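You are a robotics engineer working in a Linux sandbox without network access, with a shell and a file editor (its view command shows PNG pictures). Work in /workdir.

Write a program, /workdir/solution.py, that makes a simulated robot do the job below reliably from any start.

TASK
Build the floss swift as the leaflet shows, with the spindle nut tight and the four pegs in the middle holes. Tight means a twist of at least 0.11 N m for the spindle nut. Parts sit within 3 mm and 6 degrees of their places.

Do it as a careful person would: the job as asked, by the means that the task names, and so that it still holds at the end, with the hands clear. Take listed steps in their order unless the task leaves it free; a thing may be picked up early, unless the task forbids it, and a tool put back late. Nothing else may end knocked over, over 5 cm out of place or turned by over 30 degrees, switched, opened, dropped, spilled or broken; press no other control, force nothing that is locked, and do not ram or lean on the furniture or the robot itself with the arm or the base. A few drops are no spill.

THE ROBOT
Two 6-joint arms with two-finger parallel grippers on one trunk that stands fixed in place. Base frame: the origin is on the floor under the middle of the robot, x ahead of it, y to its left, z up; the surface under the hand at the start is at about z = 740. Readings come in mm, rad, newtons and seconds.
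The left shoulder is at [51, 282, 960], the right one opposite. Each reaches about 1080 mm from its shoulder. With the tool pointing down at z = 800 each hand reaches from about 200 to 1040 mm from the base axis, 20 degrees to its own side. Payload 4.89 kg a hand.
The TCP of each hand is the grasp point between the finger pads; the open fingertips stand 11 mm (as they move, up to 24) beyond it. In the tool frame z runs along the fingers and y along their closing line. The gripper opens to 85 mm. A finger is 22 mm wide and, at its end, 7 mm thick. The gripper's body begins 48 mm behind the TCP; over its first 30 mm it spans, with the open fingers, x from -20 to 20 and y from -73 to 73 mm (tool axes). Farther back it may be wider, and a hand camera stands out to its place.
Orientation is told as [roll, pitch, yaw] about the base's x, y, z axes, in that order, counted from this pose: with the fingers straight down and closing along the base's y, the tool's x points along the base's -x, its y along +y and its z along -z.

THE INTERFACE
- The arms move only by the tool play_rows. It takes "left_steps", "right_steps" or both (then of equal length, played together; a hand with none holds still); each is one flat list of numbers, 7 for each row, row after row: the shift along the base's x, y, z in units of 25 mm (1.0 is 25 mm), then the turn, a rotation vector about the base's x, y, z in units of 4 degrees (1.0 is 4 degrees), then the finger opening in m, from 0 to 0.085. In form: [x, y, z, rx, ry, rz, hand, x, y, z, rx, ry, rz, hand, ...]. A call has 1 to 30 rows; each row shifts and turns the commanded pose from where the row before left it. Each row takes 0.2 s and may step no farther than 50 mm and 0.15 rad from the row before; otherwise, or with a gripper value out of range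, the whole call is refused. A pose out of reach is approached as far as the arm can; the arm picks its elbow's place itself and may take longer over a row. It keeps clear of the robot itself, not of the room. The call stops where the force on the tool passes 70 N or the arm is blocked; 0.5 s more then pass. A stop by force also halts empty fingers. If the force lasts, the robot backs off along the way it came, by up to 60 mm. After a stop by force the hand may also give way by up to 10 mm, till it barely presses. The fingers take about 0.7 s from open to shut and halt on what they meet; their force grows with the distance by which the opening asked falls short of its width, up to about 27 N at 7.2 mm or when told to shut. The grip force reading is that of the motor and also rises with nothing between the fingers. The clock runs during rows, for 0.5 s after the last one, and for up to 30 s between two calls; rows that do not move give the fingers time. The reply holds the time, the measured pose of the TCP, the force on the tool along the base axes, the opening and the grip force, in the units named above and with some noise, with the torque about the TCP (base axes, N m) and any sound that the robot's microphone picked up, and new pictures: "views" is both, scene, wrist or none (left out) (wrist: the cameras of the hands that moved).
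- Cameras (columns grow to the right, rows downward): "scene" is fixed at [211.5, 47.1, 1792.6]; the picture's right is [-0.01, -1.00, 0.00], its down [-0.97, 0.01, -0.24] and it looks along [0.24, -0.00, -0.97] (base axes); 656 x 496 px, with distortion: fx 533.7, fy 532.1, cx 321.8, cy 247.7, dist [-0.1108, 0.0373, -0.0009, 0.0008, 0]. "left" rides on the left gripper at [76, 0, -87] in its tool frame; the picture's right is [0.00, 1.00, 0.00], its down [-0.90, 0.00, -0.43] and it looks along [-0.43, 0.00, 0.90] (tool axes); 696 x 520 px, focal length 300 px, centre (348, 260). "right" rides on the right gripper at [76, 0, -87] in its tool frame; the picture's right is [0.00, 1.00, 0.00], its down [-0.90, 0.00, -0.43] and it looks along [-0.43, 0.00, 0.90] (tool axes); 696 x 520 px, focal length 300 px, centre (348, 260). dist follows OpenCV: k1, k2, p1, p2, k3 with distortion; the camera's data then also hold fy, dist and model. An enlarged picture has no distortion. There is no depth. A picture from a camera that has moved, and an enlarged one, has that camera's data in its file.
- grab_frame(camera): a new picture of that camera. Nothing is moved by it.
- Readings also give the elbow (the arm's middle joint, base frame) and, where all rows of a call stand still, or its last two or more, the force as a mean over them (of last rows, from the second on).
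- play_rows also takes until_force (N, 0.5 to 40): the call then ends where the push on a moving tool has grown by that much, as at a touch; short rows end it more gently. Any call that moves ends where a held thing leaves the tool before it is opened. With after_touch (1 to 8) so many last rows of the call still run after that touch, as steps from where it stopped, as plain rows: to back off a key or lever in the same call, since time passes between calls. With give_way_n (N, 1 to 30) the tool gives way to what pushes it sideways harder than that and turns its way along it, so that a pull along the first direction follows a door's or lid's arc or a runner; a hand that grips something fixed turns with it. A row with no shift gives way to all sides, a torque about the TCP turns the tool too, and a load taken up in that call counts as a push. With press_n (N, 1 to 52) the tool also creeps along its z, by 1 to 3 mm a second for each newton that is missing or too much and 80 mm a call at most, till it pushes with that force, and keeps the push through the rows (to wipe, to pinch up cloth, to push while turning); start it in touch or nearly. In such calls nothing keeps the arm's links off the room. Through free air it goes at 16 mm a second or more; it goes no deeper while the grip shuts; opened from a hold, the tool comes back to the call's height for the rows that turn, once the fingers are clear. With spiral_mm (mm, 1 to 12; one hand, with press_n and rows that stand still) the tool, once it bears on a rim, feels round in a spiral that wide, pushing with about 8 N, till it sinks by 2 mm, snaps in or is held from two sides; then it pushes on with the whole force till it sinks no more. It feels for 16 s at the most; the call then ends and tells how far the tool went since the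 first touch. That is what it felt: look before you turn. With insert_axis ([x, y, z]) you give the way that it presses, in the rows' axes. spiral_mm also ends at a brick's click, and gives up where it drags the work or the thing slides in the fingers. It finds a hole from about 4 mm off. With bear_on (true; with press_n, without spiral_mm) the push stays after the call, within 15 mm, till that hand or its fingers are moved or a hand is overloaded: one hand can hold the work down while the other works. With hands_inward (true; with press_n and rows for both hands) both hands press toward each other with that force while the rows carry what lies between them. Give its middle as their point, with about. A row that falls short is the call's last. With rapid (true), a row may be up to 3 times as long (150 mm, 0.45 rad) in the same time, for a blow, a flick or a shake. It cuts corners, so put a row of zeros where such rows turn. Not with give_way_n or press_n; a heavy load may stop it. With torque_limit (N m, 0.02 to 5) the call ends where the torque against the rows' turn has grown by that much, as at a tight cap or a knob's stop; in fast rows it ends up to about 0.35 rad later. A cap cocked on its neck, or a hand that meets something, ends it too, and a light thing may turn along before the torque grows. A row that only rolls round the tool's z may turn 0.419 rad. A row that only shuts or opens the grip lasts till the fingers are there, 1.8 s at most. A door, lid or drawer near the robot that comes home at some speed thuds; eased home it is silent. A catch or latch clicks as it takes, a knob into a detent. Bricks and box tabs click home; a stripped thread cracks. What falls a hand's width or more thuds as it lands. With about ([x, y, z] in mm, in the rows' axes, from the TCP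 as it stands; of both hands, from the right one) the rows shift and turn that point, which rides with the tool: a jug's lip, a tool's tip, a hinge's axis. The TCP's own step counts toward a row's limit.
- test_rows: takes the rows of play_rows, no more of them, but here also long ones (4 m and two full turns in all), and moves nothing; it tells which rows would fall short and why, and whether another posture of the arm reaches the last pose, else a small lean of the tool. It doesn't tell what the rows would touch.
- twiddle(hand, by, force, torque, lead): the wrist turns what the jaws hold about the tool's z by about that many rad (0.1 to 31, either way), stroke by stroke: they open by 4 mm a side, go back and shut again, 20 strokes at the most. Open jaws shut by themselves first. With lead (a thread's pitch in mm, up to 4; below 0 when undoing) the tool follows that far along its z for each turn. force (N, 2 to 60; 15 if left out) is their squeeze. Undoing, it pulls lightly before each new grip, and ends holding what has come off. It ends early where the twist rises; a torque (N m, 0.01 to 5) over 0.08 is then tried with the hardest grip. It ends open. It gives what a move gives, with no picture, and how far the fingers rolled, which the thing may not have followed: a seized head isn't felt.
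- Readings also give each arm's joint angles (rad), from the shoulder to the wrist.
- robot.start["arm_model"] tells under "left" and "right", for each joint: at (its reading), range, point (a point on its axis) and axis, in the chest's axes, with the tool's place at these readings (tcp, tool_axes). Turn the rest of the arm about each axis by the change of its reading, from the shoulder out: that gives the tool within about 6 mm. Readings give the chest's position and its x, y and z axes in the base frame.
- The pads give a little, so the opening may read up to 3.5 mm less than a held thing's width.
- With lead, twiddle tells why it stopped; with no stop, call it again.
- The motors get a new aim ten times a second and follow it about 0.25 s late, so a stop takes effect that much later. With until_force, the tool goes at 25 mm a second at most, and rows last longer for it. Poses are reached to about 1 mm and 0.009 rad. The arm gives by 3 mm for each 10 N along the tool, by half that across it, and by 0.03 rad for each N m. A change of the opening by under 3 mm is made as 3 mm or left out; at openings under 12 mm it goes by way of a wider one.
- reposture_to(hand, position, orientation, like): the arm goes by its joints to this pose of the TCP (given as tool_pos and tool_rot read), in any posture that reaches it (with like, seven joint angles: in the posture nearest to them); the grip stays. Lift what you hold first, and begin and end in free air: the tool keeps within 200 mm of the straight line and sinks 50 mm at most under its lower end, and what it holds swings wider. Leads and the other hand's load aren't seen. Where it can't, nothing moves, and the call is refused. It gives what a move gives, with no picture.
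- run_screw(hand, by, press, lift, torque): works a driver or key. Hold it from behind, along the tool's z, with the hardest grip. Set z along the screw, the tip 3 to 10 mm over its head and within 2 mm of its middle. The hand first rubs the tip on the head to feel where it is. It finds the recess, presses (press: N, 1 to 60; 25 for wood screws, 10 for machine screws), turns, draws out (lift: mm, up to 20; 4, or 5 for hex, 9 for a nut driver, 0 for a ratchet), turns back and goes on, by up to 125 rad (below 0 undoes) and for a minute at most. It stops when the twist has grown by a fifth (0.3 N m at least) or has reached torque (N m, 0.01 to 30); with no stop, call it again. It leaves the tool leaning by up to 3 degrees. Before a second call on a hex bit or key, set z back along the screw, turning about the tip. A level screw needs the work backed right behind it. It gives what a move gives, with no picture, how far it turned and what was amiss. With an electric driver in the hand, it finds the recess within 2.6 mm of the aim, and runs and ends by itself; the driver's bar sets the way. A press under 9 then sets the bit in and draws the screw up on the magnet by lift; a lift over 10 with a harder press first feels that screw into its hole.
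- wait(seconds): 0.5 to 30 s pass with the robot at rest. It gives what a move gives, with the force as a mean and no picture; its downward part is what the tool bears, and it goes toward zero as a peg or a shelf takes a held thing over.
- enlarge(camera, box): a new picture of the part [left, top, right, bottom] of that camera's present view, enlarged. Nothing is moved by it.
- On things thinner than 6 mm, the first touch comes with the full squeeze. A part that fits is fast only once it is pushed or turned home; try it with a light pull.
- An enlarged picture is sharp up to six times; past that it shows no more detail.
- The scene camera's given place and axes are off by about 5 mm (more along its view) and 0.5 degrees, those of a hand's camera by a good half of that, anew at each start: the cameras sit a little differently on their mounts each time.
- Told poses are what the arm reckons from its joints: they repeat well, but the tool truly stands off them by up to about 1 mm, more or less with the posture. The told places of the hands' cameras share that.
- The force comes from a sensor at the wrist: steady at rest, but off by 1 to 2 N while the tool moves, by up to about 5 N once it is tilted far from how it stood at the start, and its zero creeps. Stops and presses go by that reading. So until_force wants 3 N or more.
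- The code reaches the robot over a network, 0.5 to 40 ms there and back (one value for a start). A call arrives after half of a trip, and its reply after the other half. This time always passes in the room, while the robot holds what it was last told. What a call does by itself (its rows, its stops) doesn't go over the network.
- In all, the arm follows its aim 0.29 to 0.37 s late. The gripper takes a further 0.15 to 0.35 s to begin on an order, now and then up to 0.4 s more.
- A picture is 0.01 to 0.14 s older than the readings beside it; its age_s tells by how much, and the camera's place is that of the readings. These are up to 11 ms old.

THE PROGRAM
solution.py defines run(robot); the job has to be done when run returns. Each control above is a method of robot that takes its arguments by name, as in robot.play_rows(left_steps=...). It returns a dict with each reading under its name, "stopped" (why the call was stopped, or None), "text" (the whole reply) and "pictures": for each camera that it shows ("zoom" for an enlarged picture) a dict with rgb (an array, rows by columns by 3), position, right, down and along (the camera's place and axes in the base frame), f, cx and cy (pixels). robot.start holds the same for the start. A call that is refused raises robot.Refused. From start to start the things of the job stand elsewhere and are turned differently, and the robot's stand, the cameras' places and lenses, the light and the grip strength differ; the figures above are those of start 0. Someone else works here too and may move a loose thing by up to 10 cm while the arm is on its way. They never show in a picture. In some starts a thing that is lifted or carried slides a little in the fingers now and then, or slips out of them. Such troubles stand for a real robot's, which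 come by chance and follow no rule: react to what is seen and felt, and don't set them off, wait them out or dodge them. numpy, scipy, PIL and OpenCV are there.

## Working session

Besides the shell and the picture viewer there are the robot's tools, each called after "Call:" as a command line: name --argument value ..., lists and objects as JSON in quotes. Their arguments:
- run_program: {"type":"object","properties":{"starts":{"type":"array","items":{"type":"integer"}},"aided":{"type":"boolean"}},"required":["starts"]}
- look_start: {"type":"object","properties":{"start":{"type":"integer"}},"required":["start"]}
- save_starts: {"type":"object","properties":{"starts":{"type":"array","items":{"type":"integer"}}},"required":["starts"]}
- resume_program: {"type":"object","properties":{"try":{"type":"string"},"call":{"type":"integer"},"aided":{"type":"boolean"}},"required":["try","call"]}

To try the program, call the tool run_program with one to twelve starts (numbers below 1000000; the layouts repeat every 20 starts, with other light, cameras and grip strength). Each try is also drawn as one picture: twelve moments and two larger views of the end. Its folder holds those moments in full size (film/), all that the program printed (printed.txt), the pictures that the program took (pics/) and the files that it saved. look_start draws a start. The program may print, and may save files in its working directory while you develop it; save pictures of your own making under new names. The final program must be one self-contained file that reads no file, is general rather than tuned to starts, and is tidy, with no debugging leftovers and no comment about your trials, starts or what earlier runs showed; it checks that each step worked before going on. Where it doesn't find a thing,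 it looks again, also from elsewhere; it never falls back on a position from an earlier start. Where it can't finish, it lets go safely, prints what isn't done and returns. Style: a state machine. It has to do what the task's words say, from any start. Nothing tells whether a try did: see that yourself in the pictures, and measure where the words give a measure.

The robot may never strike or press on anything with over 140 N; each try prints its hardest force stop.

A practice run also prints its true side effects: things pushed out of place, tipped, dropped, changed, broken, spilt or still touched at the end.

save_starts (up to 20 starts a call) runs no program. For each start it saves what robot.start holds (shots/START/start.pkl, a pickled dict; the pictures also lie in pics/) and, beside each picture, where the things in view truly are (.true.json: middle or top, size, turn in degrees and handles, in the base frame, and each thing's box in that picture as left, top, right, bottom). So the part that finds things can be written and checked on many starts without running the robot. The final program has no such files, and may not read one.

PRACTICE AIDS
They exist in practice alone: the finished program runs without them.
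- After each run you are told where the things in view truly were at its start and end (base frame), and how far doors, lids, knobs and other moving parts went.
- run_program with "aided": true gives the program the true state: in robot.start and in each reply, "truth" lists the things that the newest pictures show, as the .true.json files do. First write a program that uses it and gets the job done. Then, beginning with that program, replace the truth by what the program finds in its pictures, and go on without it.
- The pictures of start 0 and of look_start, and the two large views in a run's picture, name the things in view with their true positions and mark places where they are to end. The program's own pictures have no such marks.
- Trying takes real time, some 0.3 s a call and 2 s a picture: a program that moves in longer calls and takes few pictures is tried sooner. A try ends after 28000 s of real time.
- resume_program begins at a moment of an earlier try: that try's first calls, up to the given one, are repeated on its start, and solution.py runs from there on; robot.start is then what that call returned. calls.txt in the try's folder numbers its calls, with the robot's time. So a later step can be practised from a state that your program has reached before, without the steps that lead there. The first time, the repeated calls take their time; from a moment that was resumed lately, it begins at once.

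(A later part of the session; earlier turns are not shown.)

View /workdir/pics/m.png

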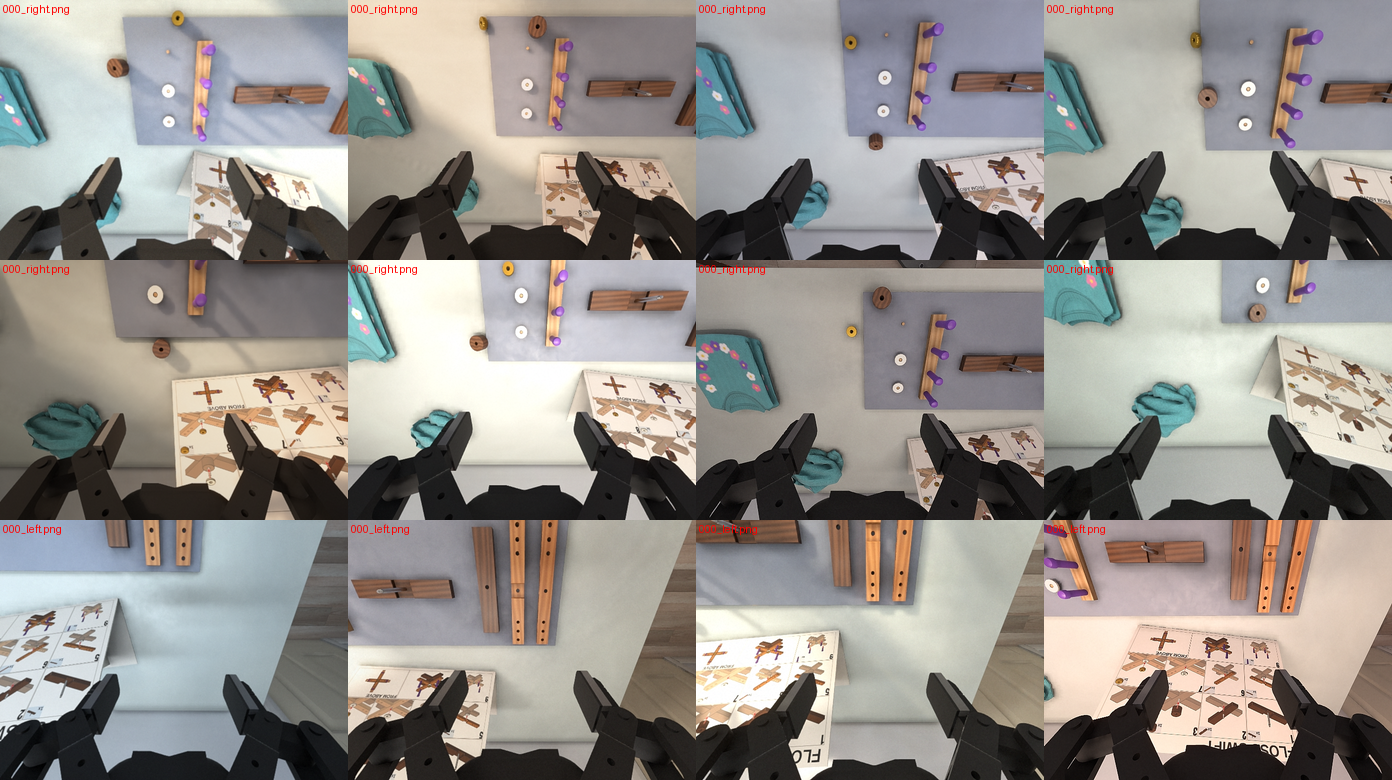

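```bash
cd /workdir; ls; ls dev runs; cat dev/base1.py; ls runs/003_start0 | head -100
```

```text
dev
dump.py
dump.txt
pics
runs
shots
solution.py
start0
dev:
base0.py
base1.py
e1.py
e2.py
e3.py
e4.py
e5.py
e6.py
e7.py
e8.py
e9.py
mont.py

runs:
002_start11
003_start0
004_start0
005_start0
006_start0
006_start10
006_start9
007_start0
008_start0
009_start0
010_start0
011_start0
012_start0
import numpy as np, pickle, time, re
from scipy.spatial.transform import Rotation as Rot
R0=np.diag([-1.,1,-1])
def Rz(a): return Rot.from_euler('z',a).as_matrix()
def Ry(a): return Rot.from_euler('y',a).as_matrix()
def Rx(a): return Rot.from_euler('x',a).as_matrix()
def down(yaw=0): return Rz(np.radians(yaw))@R0
def log(*a):
    with open('log.txt','a') as f: print(*a,file=f)
def tip(w): return np.interp(w,[0,16,30,40,60,85],[23.8,24,23.4,22.5,18.8,10.8])
class B:
    def __init__(s,robot):
        s.r=robot; s.last=dict(robot.start); s.n=0
        s.grip={h:(s.last[h+'_opening']/1000 if s.last[h+'_grip_force']<3 else 0.0) for h in('left','right')}
        s.grip={h:min(.085,g) for h,g in s.grip.items()}
        s.truth=robot.start.get('truth')
        s.cp={h:s.pos(h) for h in('left','right')}; s.cR={h:s.rot(h) for h in('left','right')}
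    def call(s,name,tag='',**k):
        r=getattr(s.r,name)(**k); s.n+=1
        s.last.update({a:b for a,b in r.items()})
        if r.get('pictures'):
            pickle.dump(dict(tag=tag,reply=r,state={a:b for a,b in s.last.items() if a not in('pictures','truth')}),open(f'c{s.n:03d}_{tag}.pkl','wb'))
        return r
    def pos(s,h): return np.array(s.last[h+'_tool_pos'],float)
    def rot(s,h): return Rot.from_euler('xyz',s.last[h+'_tool_rot']).as_matrix()@R0
    def show(s,h,t=''):
        L=s.last
        log(s.n,t,L['time_s'],L[h+'_tool_pos'],L[h+'_tool_rot'],'F',L[h+'_wrist_force'],'T',L[h+'_wrist_torque'],'o',L[h+'_opening'],L[h+'_grip_force'],L['stopped'] or '',*[l for l in L['text'].split('\n') if not l.startswith(('left_','right_','chest','time_s','stopped')) and 'joints allow' not in l])
    def sync(s,h): s.cp[h]=s.pos(h); s.cR[h]=s.rot(h)
    def move(s,h,p=None,R=None,grip=None,step=45,hold=0,d=None,tag='',**k):
        if grip is not None: s.grip[h]=grip/1000
        dp=np.zeros(3) if p is None else np.array(p,float)-s.cp[h]
        if d is not None: dp=np.array(d,float)
        w=np.zeros(3) if R is None else Rot.from_matrix(R@s.cR[h].T).as_rotvec()
        n=max(1,int(np.ceil(np.linalg.norm(dp)/step)),int(np.ceil(np.linalg.norm(w)/0.14)))
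        n=min(n,30-hold)
        rows=list(np.r_[dp/25/n,np.degrees(w)/4/n,s.grip[h]])*n+[0,0,0,0,0,0,s.grip[h]]*hold
        r=s.call('play_rows',**{h+'_steps':[float(x) for x in rows]},**k)
        s.cp[h]=s.cp[h]+dp; s.cR[h]=Rot.from_rotvec(w).as_matrix()@s.cR[h]
        if r['stopped'] or 'press_n' in k: s.sync(h)
        s.show(h,tag); return r
    def pic(s,h,tag=''):
        return s.call('grab_frame',tag=tag,camera=h)['pictures'][h]
    def zoom(s,h,P,w=116,tag=''):
        R=s.rot(h); c=s.pos(h)+R@[76,0,-87]
        A=np.array([[0,1,0],[-.9024,0,-.4309],[-.4309,0,.9024]])@R.T
        q=A@(np.array(P)-c); u,v=[348,260]+299.6*q[:2]/q[2]
        hh=w*520/696
        u=np.clip(u,w/2,696-w/2); v=np.clip(v,hh/2,520-hh/2)
        return s.call('enlarge',tag=tag,camera=h,box=[float(u-w/2),float(v-hh/2),float(u+w/2),float(v+hh/2)])['pictures']['zoom']
    def things(s,name):
        return [t for t in s.last['truth'] if t['name']==name]
    def tell(s,*names):
        for t in s.last.get('truth',[]):
            if t['name'] in names: log('      ',t['name'],t['centre'],t['yaw'],t['tilt'],t['foot_top_z'])
c002_bars.pkl
c004_cross.pkl
c005_crosshole.pkl
c007_arm.pkl
c008_armhole.pkl
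c010_armholes.pkl
c013_sp.pkl
c014_sptop.pkl
c015_notch.pkl
c017_sp.pkl
c018_sptop.pkl
c020_sp.pkl
c021_spside.pkl
c024_small.pkl
c026_washer.pkl
c027_washer.pkl
c028_hub.pkl
c029_peg.pkl
c030_nut.pkl
c033_fing85.pkl
c035_fing60.pkl
c037_fing40.pkl
c039_fing30.pkl
c041_fing16.pkl
c043_fing0.pkl
calls.txt
film
film.png
pics
printed.txt
solution.py
```

```bash
cd /workdir; head -80 dump.txt; cat shots/0/pics/000_scene.json; cat shots/0/pics/000_scene.true.json | head -80
```

```text
== 0 [497.7, 258.0, 1098.3] [-0.002, 0.0, 0.002] [691.2, -290.2, 992.4] [0.0, 0.0, 0.0] [-0.1, -0.1, 960.1] [ 211.5   47.1 1792.6]
    cross foot [495.0, 295.0, 758.0] [220.0, 40.0, 18.0] 0.0 180 [749.0, 767.0]
    floss swift board [495.0, 100.0, 752.0] [740.0, 310.0, 25.0] -90.0 0 [740.0, 765.0]
    folded teal t-shirt [540.0, -625.0, 771.0] [189.0, 229.0, 21.0] -89.0 0 [761.0, 782.0]
    nylon washer [490.0, -175.0, 760.0] [30.0, 30.0, 5.0] -90.0 0 [758.0, 763.0]
    nylon washer [570.0, -175.0, 760.0] [30.0, 30.0, 5.0] -90.0 0 [758.0, 763.0]
    spindle foot [500.0, 100.0, 791.0] [220.0, 40.0, 84.0] -90.0 0 [749.0, 833.0]
    spindle nut [391.0, -141.0, 756.0] [26.0, 26.0, 14.0] -129.0 0 [749.0, 763.0]
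    swift arm [503.0, 365.0, 757.0] [270.0, 30.0, 16.0] 0.0 0 [749.0, 765.0]
    swift arm [503.0, 430.0, 757.0] [270.0, 30.0, 16.0] 0.0 180 [749.0, 765.0]
    swift leaflet [819.0, 166.0, 873.0] [420.0, 193.0, 265.0] -85.0 0 [740.0, 1005.0]
    swift peg [405.0, -95.0, 790.0] [19.0, 19.0, 79.0] -90.0 0 [751.0, 830.0]
    swift peg [465.0, -95.0, 790.0] [19.0, 19.0, 79.0] -90.0 0 [751.0, 830.0]
    swift peg [525.0, -95.0, 790.0] [19.0, 19.0, 79.0] -90.0 0 [751.0, 830.0]
    swift peg [585.0, -95.0, 790.0] [19.0, 19.0, 79.0] -90.0 0 [751.0, 830.0]
    teal t-shirt [915.0, -456.0, 768.0] None None None None
    wooden hub [538.0, -267.0, 764.0] [40.0, 40.0, 30.0] -32.0 0 [749.0, 779.0]
== 1 [542.5, 140.6, 1050.3] [0.0, 0.0, 0.0] [590.4, -379.1, 1084.1] [-0.004, 0.0, 0.002] [-0.1, -0.0, 959.8] [ -29.5  -14.3 2062. ]
    cross foot [495.0, 245.0, 758.0] [220.0, 40.0, 18.0] 0.0 180 [749.0, 767.0]
    floss swift board [495.0, 50.0, 752.0] [740.0, 310.0, 25.0] -90.0 0 [740.0, 765.0]
    folded teal t-shirt [540.0, -674.0, 771.0] [189.0, 229.0, 21.0] -89.0 0 [761.0, 782.0]
    folded teal t-shirt [550.0, -670.0, 750.0] [189.0, 229.0, 21.0] -91.0 0 [738.0, 762.0]
    nylon washer [490.0, -225.0, 760.0] [30.0, 30.0, 5.0] -90.0 0 [758.0, 763.0]
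    nylon washer [570.0, -225.0, 760.0] [30.0, 30.0, 5.0] -90.0 0 [758.0, 763.0]
    spindle foot [500.0, 50.0, 791.0] [220.0, 40.0, 84.0] -90.0 0 [749.0, 833.0]
    spindle nut [391.0, -345.0, 747.0] [26.0, 26.0, 14.0] 63.0 0 [740.0, 754.0]
    swift arm [503.0, 315.0, 757.0] [270.0, 30.0, 16.0] 0.0 0 [749.0, 765.0]
    swift arm [503.0, 380.0, 757.0] [270.0, 30.0, 16.0] 0.0 180 [749.0, 765.0]
    swift leaflet [815.0, 101.0, 873.0] [420.0, 193.0, 265.0] -76.0 0 [740.0, 1005.0]
    swift peg [405.0, -145.0, 790.0] [19.0, 19.0, 79.0] -90.0 0 [751.0, 830.0]
    swift peg [465.0, -145.0, 790.0] [19.0, 19.0, 79.0] -90.0 0 [751.0, 830.0]
    swift peg [525.0, -145.0, 790.0] [19.0, 19.0, 79.0] -90.0 0 [751.0, 830.0]
    swift peg [585.0, -145.0, 790.0] [19.0, 19.0, 79.0] -90.0 0 [751.0, 830.0]
    wooden hub [466.0, -316.0, 764.0] [40.0, 40.0, 30.0] -82.0 0 [749.0, 779.0]
== 2 [641.7, 408.8, 1048.8] [0.0, 0.0, 0.0] [544.4, -132.6, 1090.7] [0.0, -0.002, 0.0] [0.1, 0.2, 959.8] [   5.3  786.  1360. ]
    cross foot [395.0, 295.0, 758.0] [220.0, 40.0, 18.0] 0.0 180 [749.0, 767.0]
    floss swift board [395.0, 100.0, 752.0] [740.0, 310.0, 25.0] -90.0 0 [740.0, 765.0]
    nylon washer [390.0, -175.0, 760.0] [30.0, 30.0, 5.0] -90.0 0 [758.0, 763.0]
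    nylon washer [470.0, -175.0, 760.0] [30.0, 30.0, 5.0] -90.0 0 [758.0, 763.0]
    spindle foot [400.0, 100.0, 791.0] [220.0, 40.0, 84.0] -90.0 0 [749.0, 833.0]
    swift arm [403.0, 365.0, 757.0] [270.0, 30.0, 16.0] 0.0 0 [749.0, 765.0]
    swift arm [403.0, 430.0, 757.0] [270.0, 30.0, 16.0] 0.0 180 [749.0, 765.0]
    swift leaflet [734.0, 79.0, 873.0] [420.0, 193.0, 265.0] -81.0 0 [740.0, 1005.0]
    swift peg [305.0, -95.0, 790.0] [19.0, 19.0, 79.0] -90.0 0 [751.0, 830.0]
    swift peg [365.0, -95.0, 790.0] [19.0, 19.0, 79.0] -90.0 0 [751.0, 830.0]
    swift peg [425.0, -95.0, 790.0] [19.0, 19.0, 79.0] -90.0 0 [751.0, 830.0]
    swift peg [485.0, -95.0, 790.0] [19.0, 19.0, 79.0] -90.0 0 [751.0, 830.0]
    wooden hub [425.0, -232.0, 764.0] [40.0, 40.0, 30.0] -17.0 0 [749.0, 779.0]
== 3 [549.7, 110.3, 1074.3] [0.0, 0.0, 0.0] [548.0, -261.3, 1045.4] [0.0, 0.0, 0.0] [-0.1, 0.1, 959.9] [ 242.3 -145.  1767.1]
    cross foot [545.0, 195.0, 758.0] [220.0, 40.0, 18.0] 0.0 180 [749.0, 767.0]
    floss swift board [545.0, 0.0, 752.0] [740.0, 310.0, 25.0] -90.0 0 [740.0, 765.0]
    nylon washer [540.0, -275.0, 760.0] [30.0, 30.0, 5.0] -90.0 0 [758.0, 763.0]
    nylon washer [620.0, -275.0, 760.0] [30.0, 30.0, 5.0] -90.0 0 [758.0, 763.0]
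    spindle foot [550.0, 0.0, 791.0] [220.0, 40.0, 84.0] -90.0 0 [749.0, 833.0]
    spindle nut [395.0, -254.0, 756.0] [26.0, 26.0, 14.0] 48.0 0 [749.0, 763.0]
    swift arm [553.0, 265.0, 757.0] [270.0, 30.0, 16.0] 0.0 0 [749.0, 765.0]
    swift arm [553.0, 330.0, 757.0] [270.0, 30.0, 16.0] 0.0 180 [749.0, 765.0]
    swift leaflet [873.0, -26.0, 873.0] [420.0, 193.0, 265.0] -106.0 0 [740.0, 1005.0]
    swift peg [455.0, -195.0, 790.0] [19.0, 19.0, 79.0] -90.0 0 [751.0, 830.0]
    swift peg [515.0, -195.0, 790.0] [19.0, 19.0, 79.0] -90.0 0 [751.0, 830.0]
    swift peg [575.0, -195.0, 790.0] [19.0, 19.0, 79.0] -90.0 0 [751.0, 830.0]
    swift peg [635.0, -195.0, 790.0] [19.0, 19.0, 79.0] -90.0 0 [751.0, 830.0]
    wooden hub [488.0, -390.0, 759.0] [40.0, 40.0, 30.0] 83.0 15 [739.0, 780.0]
== 4 [533.6, 172.0, 1075.7] [0.0, 0.0, 0.0] [569.0, -343.9, 1023.3] [0.0, 0.0, 0.0] [0.1, -0.1, 960.1] [ 272.5 -100.4 1779. ]
    cross foot [545.0, 195.0, 758.0] [220.0, 40.0, 18.0] 0.0 180 [749.0, 767.0]
    floss swift board [545.0, 0.0, 752.0] [740.0, 310.0, 25.0] -90.0 0 [740.0, 765.0]
    nylon washer [540.0, -275.0, 760.0] [30.0, 30.0, 5.0] -90.0 0 [758.0, 763.0]
    nylon washer [620.0, -275.0, 760.0] [30.0, 30.0, 5.0] -90.0 0 [758.0, 763.0]
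    spindle foot [550.0, 0.0, 791.0] [220.0, 40.0, 84.0] -90.0 0 [749.0, 833.0]
    spindle nut [397.0, -278.0, 756.0] [26.0, 26.0, 14.0] 171.0 0 [749.0, 763.0]
    swift arm [553.0, 265.0, 757.0] [270.0, 30.0, 16.0] 0.0 0 [749.0, 765.0]
    swift arm [553.0, 330.0, 757.0] [270.0, 30.0, 16.0] 0.0 180 [749.0, 765.0]
    swift leaflet [856.0, -80.0, 873.0] [420.0, 193.0, 265.0] -101.0 0 [740.0, 1005.0]
    swift peg [455.0, -195.0, 790.0] [19.0, 19.0, 79.0] -90.0 0 [751.0, 830.0]
    swift peg [515.0, -195.0, 790.0] [19.0, 19.0, 79.0] -90.0 0 [751.0, 830.0]
    swift peg [575.0, -195.0, 790.0] [19.0, 19.0, 79.0] -90.0 0 [751.0, 830.0]
    swift peg [635.0, -195.0, 790.0] [19.0, 19.0, 79.0] -90.0 0 [751.0, 830.0]
    wooden hub [477.0, -387.0, 760.0] [40.0, 40.0, 30.0] 73.0 16 [738.0, 781.0]
== 5 [648.4, 373.9, 1053.0] [0.0, -0.002, 0.0] [603.0, -186.3, 1080.1] [0.0, 0.0, 0.0] [-0.1, -0.0, 959.9] [ 393.2   91.9 1786.6]
    cross foot [595.0, 295.0, 758.0] [220.0, 40.0, 18.0] 0.0 180 [749.0, 767.0]
{"position": [211.5, 47.1, 1792.6], "right": [-0.0057, -1.0, 0.0], "down": [-0.9716, 0.0056, -0.2366], "along": [0.2366, -0.0014, -0.9716], "f": 533.7, "cx": 321.8, "cy": 247.7, "fy": 532.1, "dist": [-0.1108, 0.0373, -0.0009, 0.0008, 0], "model": "radial", "age_s": 0.068}{"time_s": 0.0, "things": [{"name": "cross foot", "centre": [495.0, 295.0, 758.0], "size": [220.0, 40.0, 18.0], "yaw": 0.0, "tilt": 180, "foot_top_z": [749.0, 767.0], "box": [188, 185, 214, 292]}, {"name": "wooden hub", "centre": [538.0, -267.0, 764.0], "size": [40.0, 40.0, 30.0], "yaw": -32.0, "tilt": 0, "foot_top_z": [749.0, 779.0], "box": [467, 201, 491, 224]}, {"name": "nylon washer", "centre": [490.0, -175.0, 760.0], "size": [30.0, 30.0, 5.0], "yaw": -90.0, "tilt": 0, "foot_top_z": [758.0, 763.0], "box": [428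, 229, 442, 244]}, {"name": "nylon washer", "centre": [570.0, -175.0, 760.0], "size": [30.0, 30.0, 5.0], "yaw": -90.0, "tilt": 0, "foot_top_z": [758.0, 763.0], "box": [425, 191, 440, 206]}, {"name": "swift arm", "centre": [503.0, 365.0, 757.0], "size": [270.0, 30.0, 16.0], "yaw": 0.0, "tilt": 0, "foot_top_z": [749.0, 765.0], "box": [156, 170, 180, 300]}, {"name": "swift arm", "centre": [503.0, 430.0, 757.0], "size": [270.0, 30.0, 16.0], "yaw": 0.0, "tilt": 180, "foot_top_z": [749.0, 765.0], "box": [123, 173, 150, 300]}, {"name": "swift peg", "centre": [405.0, -95.0, 790.0], "size": [19.0, 19.0, 79.0], "yaw": -90.0, "tilt": 0, "foot_top_z": [751.0, 830.0], "box": [393, 267, 407, 282]}, {"name": "swift peg", "centre": [465.0, -95.0, 790.0], "size": [19.0, 19.0, 79.0], "yaw": -90.0, "tilt": 0, "foot_top_z": [751.0, 830.0], "box": [392, 236, 405, 252]}, {"name": "swift peg", "centre": [525.0, -95.0, 790.0], "size": [19.0, 19.0, 79.0], "yaw": -90.0, "tilt": 0, "foot_top_z": [751.0, 830.0], "box": [391, 205, 404, 223]}, {"name": "swift peg", "centre": [585.0, -95.0, 790.0], "size": [19.0, 19.0, 79.0], "yaw": -90.0, "tilt": 0, "foot_top_z": [751.0, 830.0], "box": [390, 177, 403, 195]}, {"name": "spindle nut", "centre": [391.0, -141.0, 756.0], "size": [26.0, 26.0, 14.0], "yaw": -129.0, "tilt": 0, "foot_top_z": [749.0, 763.0], "box": [414, 279, 428, 293]}, {"name": "teal t-shirt", "centre": [915.0, -456.0, 768.0], "corners": [[824.0, -378.0, 753.0], [899.0, -567.0, 751.0], [1032.0, -504.0, 748.0], [920.0, -356.0, 778.0]], "top_z": 813.0, "own_corners": [[852.0, -438.0, 742.0], [881.0, -525.0, 742.0], [911.0, -552.0, 741.0], [871.0, -374.0, 741.0]], "lies_open": 0.2, "neck": [1015.0, -477.0, 742.0], "box": [501, 30, 566, 94]}, {"name": "spindle foot", "centre": [500.0, 100.0, 791.0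], "size": [220.0, 40.0, 84.0], "yaw": -90.0, "tilt": 0, "foot_top_z": [749.0, 833.0], "box": [243, 222, 353, 245]}, {"name": "floss swift board", "centre": [495.0, 100.0, 752.0], "size": [740.0, 310.0, 25.0], "yaw": -90.0, "tilt": 0, "foot_top_z": [740.0, 765.0], "box": [113, 165, 486, 315]}, {"name": "swift leaflet", "centre": [819.0, 166.0, 873.0], "size": [420.0, 193.0, 265.0], "yaw": -85.0, "tilt": 0, "foot_top_z": [740.0, 1005.0], "box": [132, -17, 370, 143]}, {"name": "folded teal t-shirt", "centre": [540.0, -625.0, 771.0], "size": [189.0, 229.0, 21.0], "yaw": -89.0, "tilt": 0, "foot_top_z": [761.0, 782.0], "box": [601, 160, 663, 264]}]}
```

View /workdir/start0/pics/000_scene.png

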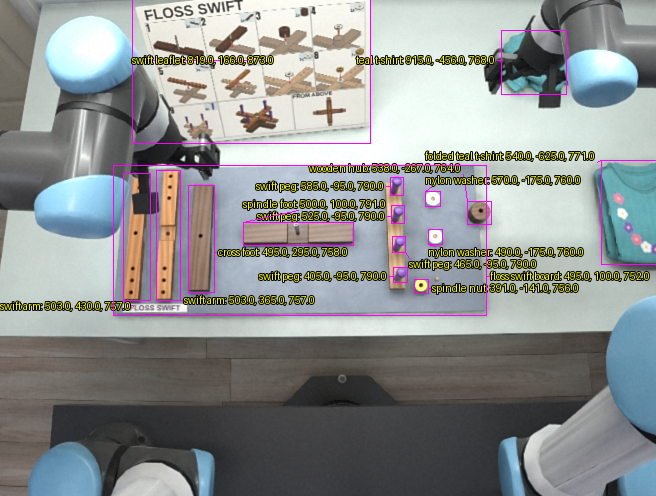

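```bash
cd /workdir; cat dev/mont.py; cat dev/e2.py; cd runs/003_start0; python3 ../../dev/mont.py 3 0.9 c002_bars.pkl c004_cross.pkl c007_arm.pkl c013_sp.pkl c020_sp.pkl c024_small.pkl
```

```text
import sys,glob,pickle
from PIL import Image,ImageDraw
def mont(files,out='/workdir/pics/m.png',cols=3,scale=1.0):
    ims=[]
    for f in files:
        if f.endswith('.pkl'):
            d=pickle.load(open(f,'rb'))
            for k,p in d['reply']['pictures'].items(): ims.append((f.split('/')[-1],Image.fromarray(p['rgb'])))
        else: ims.append((f.split('/')[-1],Image.open(f).convert('RGB')))
    w,h=int(696*scale),int(520*scale)
    W=Image.new('RGB',(w*min(cols,len(ims)),h*((len(ims)+cols-1)//cols)))
    for i,(n,im) in enumerate(ims):
        im=im.copy(); im.thumbnail((w,h),Image.LANCZOS); ImageDraw.Draw(im).text((3,3),n,fill=(255,0,0)); W.paste(im,((i%cols)*w,(i//cols)*h))
    W.save(out)
if __name__=='__main__':
    mont(sys.argv[3:],cols=int(sys.argv[1]),scale=float(sys.argv[2]))
def run(robot):
    b=B(robot); h='left'
    c=b.pos(h)
    for d in ([0,-100,-200],[50,0,0],[-50,0,0],[0,50,0],[0,-50,0],[0,0,30],[0,0,-30],[0,0,0],[0,0,0],[.3,0,0],[.3,0,0],[.3,0,0],[.3,0,0],[-.3,0,0],[-.3,0,0],[-.3,0,0],[-.3,0,0],[0,.3,0],[0,.3,0],[0,.3,0],[0,-.3,0],[0,-.3,0],[0,-.3,0],[0,0,.3],[0,0,.3],[0,0,-.3],[0,0,-.3]):
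        c=c+d; b.move(h,d=d); log('   err',d,np.round(b.pos(h)-c,2))
    for i in range(3):
        b.move(h,d=[0,60,0],hold=5);c=c+[0,60,0]; log('   err',np.round(b.pos(h)-c,2))
        b.call('wait',seconds=1); b.show(h)
        b.move(h,d=[0,-60,0],hold=5);c=c+[0,-60,0]; log('   err',np.round(b.pos(h)-c,2))
    log(b.last['text'])
    for g in (0,16,30,40,60,85):
        b.move(h,[420,180,790],down(0),grip=g,hold=3)
        b.move(h,d=[0,0,-40],step=5,until_force=4)
        b.move(h,d=[0,0,0],hold=2)
        b.move(h,d=[0,0,5],hold=2)
```

View /workdir/pics/m.png

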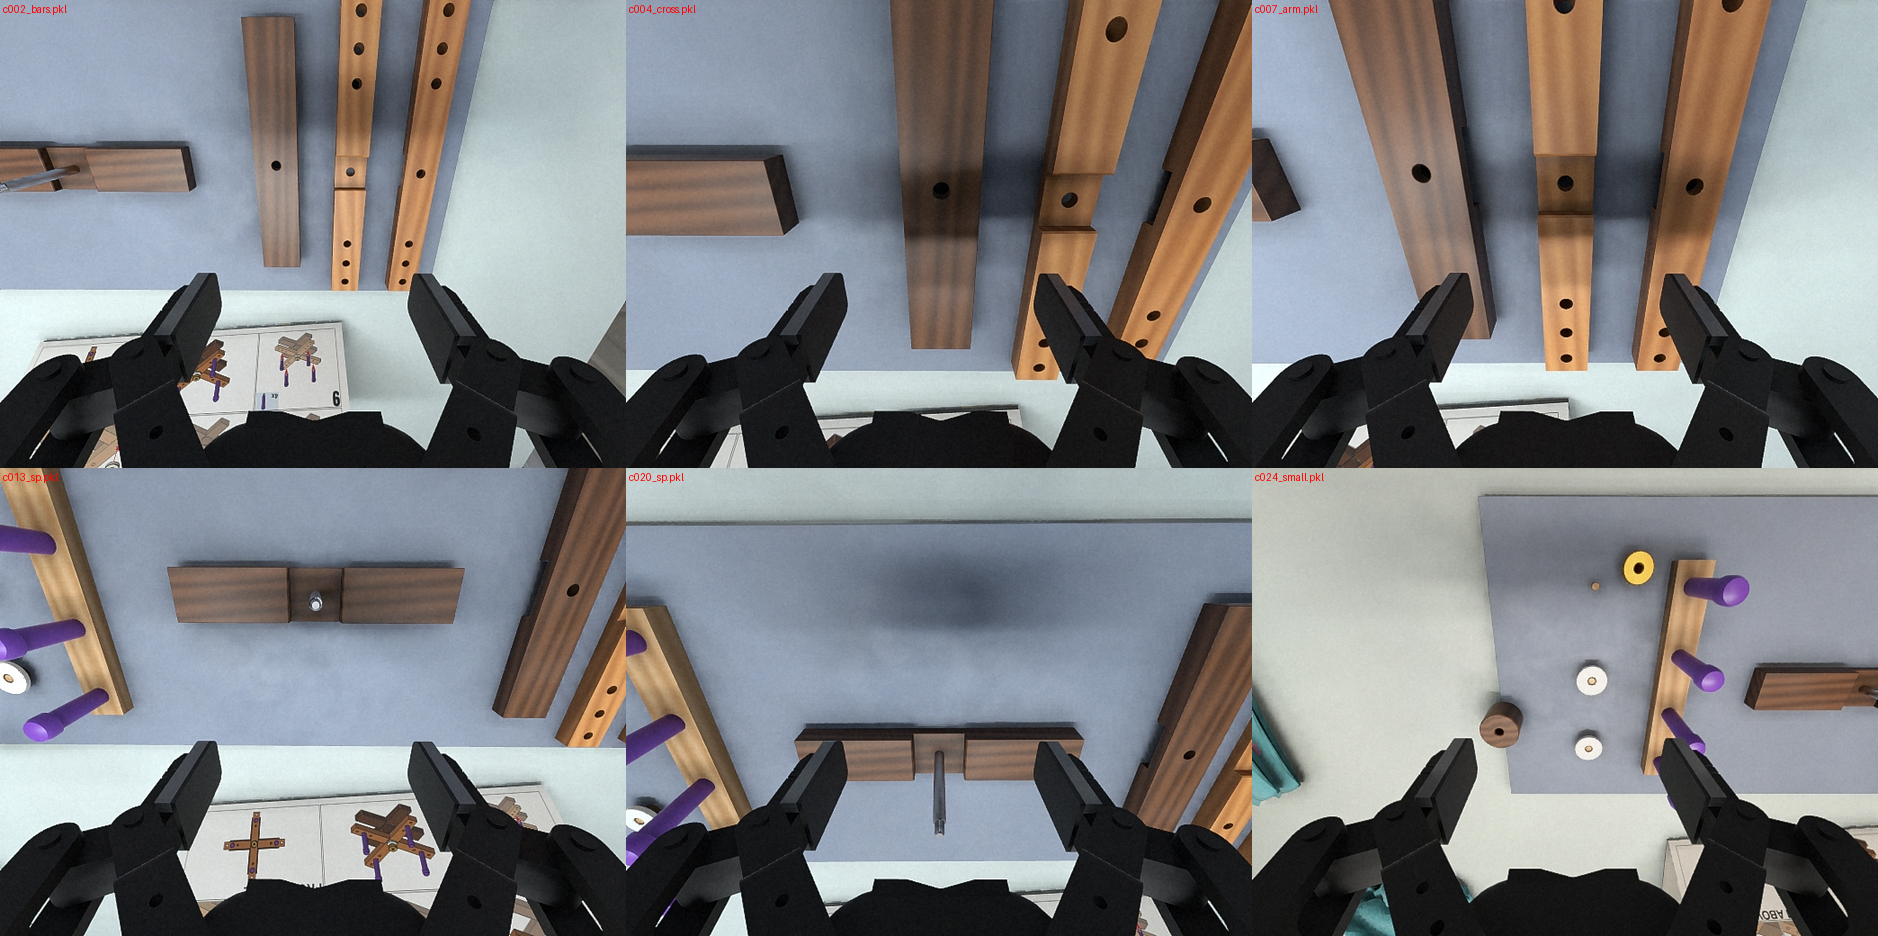

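```bash
cd /workdir/runs/003_start0; python3 ../../dev/mont.py 4 0.7 c005_crosshole.pkl c008_armhole.pkl c010_armholes.pkl c014_sptop.pkl c015_notch.pkl c018_sptop.pkl c021_spside.pkl c026_washer.pkl c027_washer.pkl c028_hub.pkl c029_peg.pkl c030_nut.pkl
```

```text
(no output)
```

View /workdir/pics/m.png

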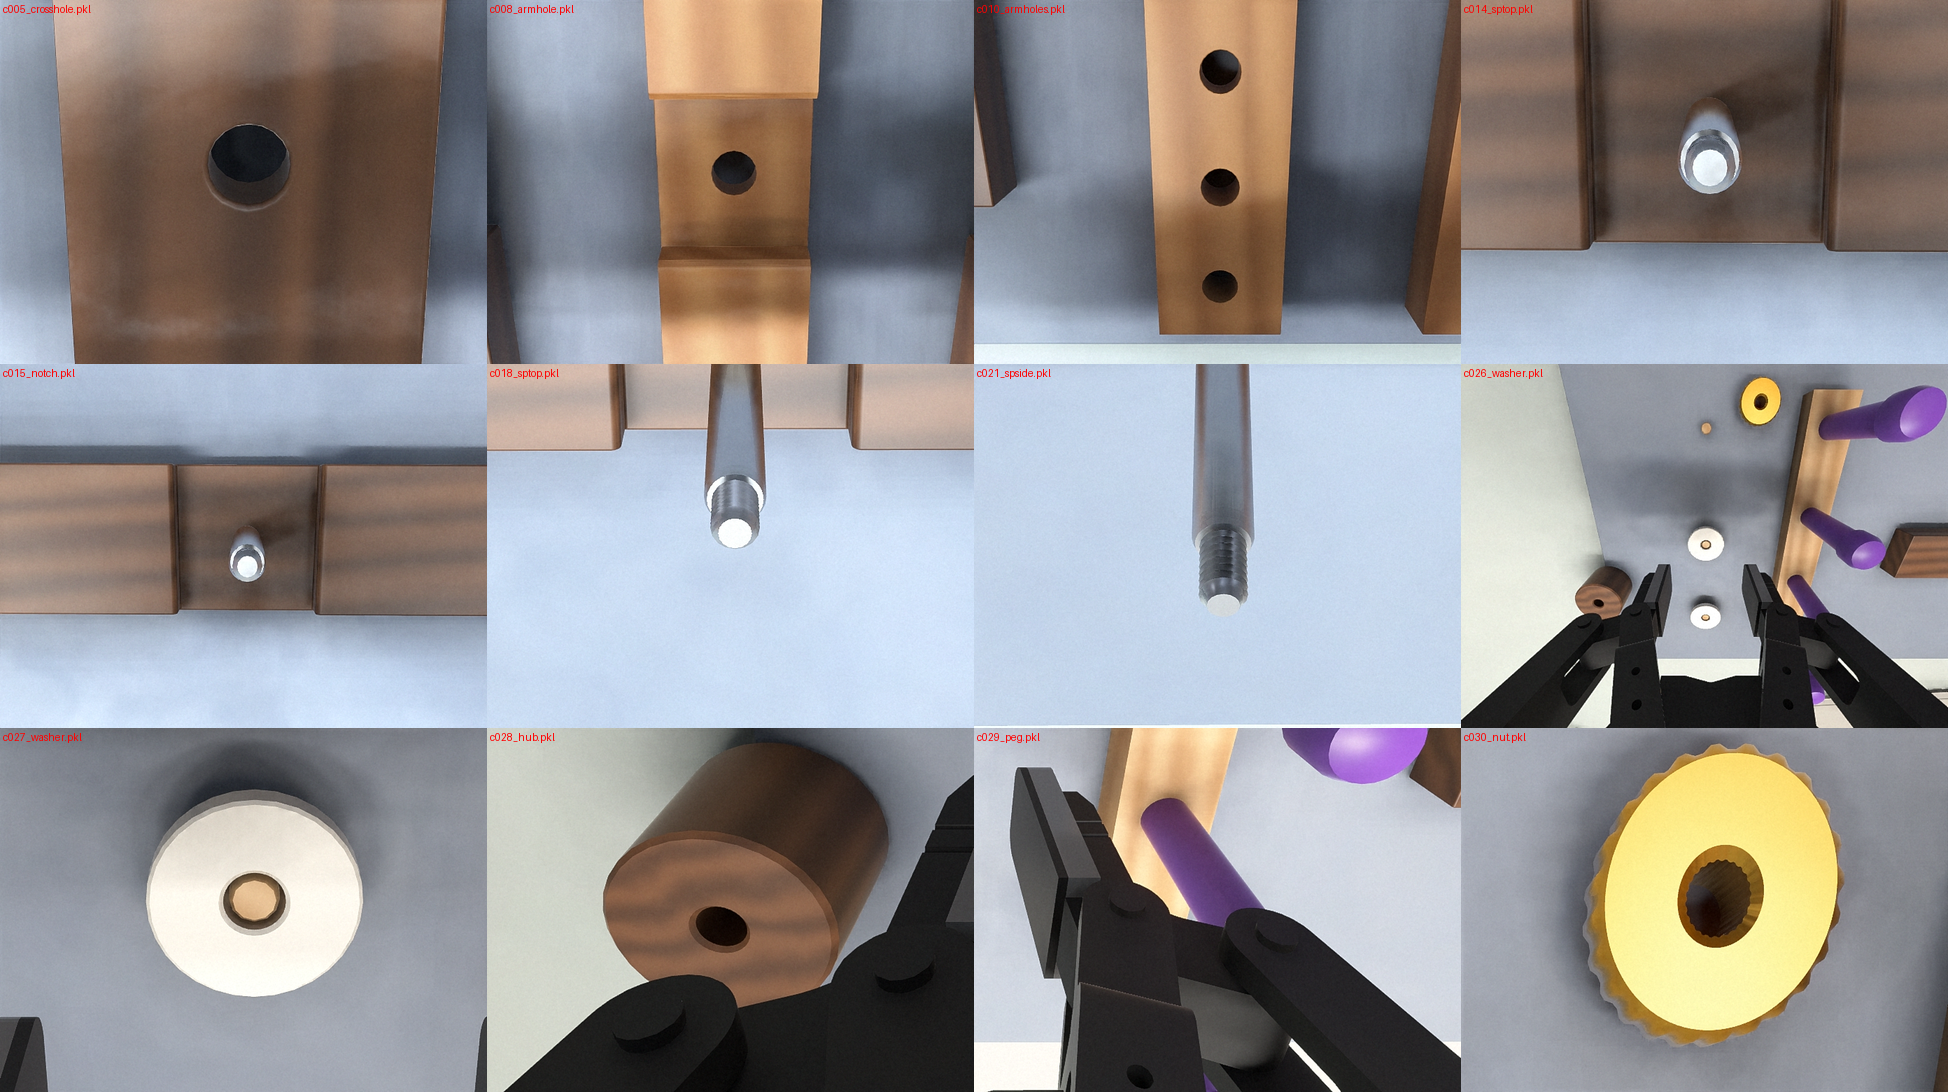

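```bash
cd /workdir/runs; ls 006_start0 011_start0 012_start0 | tr '\n' ' '; cat ../dev/e5.py | head -120
```

```text
006_start0: c006_held.pkl c010_after.pkl c017_held.pkl c021_after.pkl c028_held.pkl c032_after.pkl c039_held.pkl c043_after.pkl c050_held.pkl c054_after.pkl c061_held.pkl c065_after.pkl c072_held.pkl c074_nut.pkl calls.txt film film.png log.txt pics printed.txt solution.py  011_start0: c004_nut.pkl c009_peg.pkl c012_peg.pkl c014_peg.pkl c016_.pkl c019_after.pkl c024_peg.pkl c027_peg.pkl c029_peg.pkl c031_.pkl c034_after.pkl c039_peg.pkl c042_peg.pkl c044_peg.pkl c046_.pkl c049_after.pkl calls.txt film film.png log.txt pics printed.txt solution.py  012_start0: c004_nut.pkl c009_peg.pkl c012_peg.pkl c014_peg.pkl c016_.pkl c019_after.pkl c024_peg.pkl c027_peg.pkl c029_peg.pkl c031_.pkl c034_after.pkl c039_peg.pkl c042_peg.pkl c044_peg.pkl c046_.pkl c049_after.pkl c054_peg.pkl c057_peg.pkl c059_peg.pkl c061_.pkl c064_after.pkl calls.txt film film.png log.txt pics printed.txt solution.py def run(robot):
    b=B(robot); L,Rr='left','right'
    S=np.array([500,99.5])
    N=('spindle nut','spindle foot','swift arm','nylon washer')
    for i in range(5):
        r=b.call('twiddle',hand=Rr,by=15,lead=1,torque=0.16); b.show(Rr,'tw')
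        if i==0: log(r['text']); log([k for k in r])
        b.pic(Rr,'tw'); b.tell(*N)
        if 'twist' in r['text'] and 'rose' in r['text'] or r['stopped']: break
    b.sync(Rr); b.grip[Rr]=0.042
    b.move(Rr,d=[0,0,50]); b.move(Rr,R=down(0)); b.zoom(Rr,[S[0],S[1],835],160,tag='nut')
    for x,t in ((405,[-95,0]),(465,[0,-95])):
        b.move(Rr,[x,-95,900],down(0),grip=36)
        b.move(Rr,[x,-95,826]); b.move(Rr,grip=0,tag='close'); b.zoom(Rr,[x,-95,800],260,tag='peg')
        b.move(Rr,d=[0,0,20],step=4,tag='pull')
        b.move(Rr,[x,-95,826+100],step=20,tag='lift'); b.zoom(Rr,[x,-95,885],260,tag='peg'); b.tell('swift peg')
        b.move(Rr,[S[0]+t[0],S[1]+t[1],926],step=20,tag='over')
        b.move(Rr,[S[0]+t[0],S[1]+t[1],826+818-751+4],step=20,tag='over'); b.zoom(Rr,[S[0]+t[0],S[1]+t[1],825],116,tag='peg')
        b.move(Rr,d=[0,0,-24],step=3,until_force=5,tag='down'); b.zoom(Rr,[S[0]+t[0],S[1]+t[1],825],116,tag='peg');b.tell('swift peg','swift arm')
        b.move(Rr,d=[0,0,-10],step=3,until_force=15,tag='down'); b.pic(Rr);b.tell('swift peg','swift arm')
        b.move(Rr,grip=36,tag='open'); b.move(Rr,d=[0,0,50]); b.pic(Rr,'after');b.tell('swift peg','swift arm')
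```

```bash
cd /workdir/runs/006_start0; python3 ../../dev/mont.py 4 0.7 c006_held.pkl c017_held.pkl c028_held.pkl c039_held.pkl c050_held.pkl c054_after.pkl c072_held.pkl c074_nut.pkl ../012_start0/c009_peg.pkl ../012_start0/c012_peg.pkl ../012_start0/c014_peg.pkl ../012_start0/c016_.pkl
```

```text
(no output)
```

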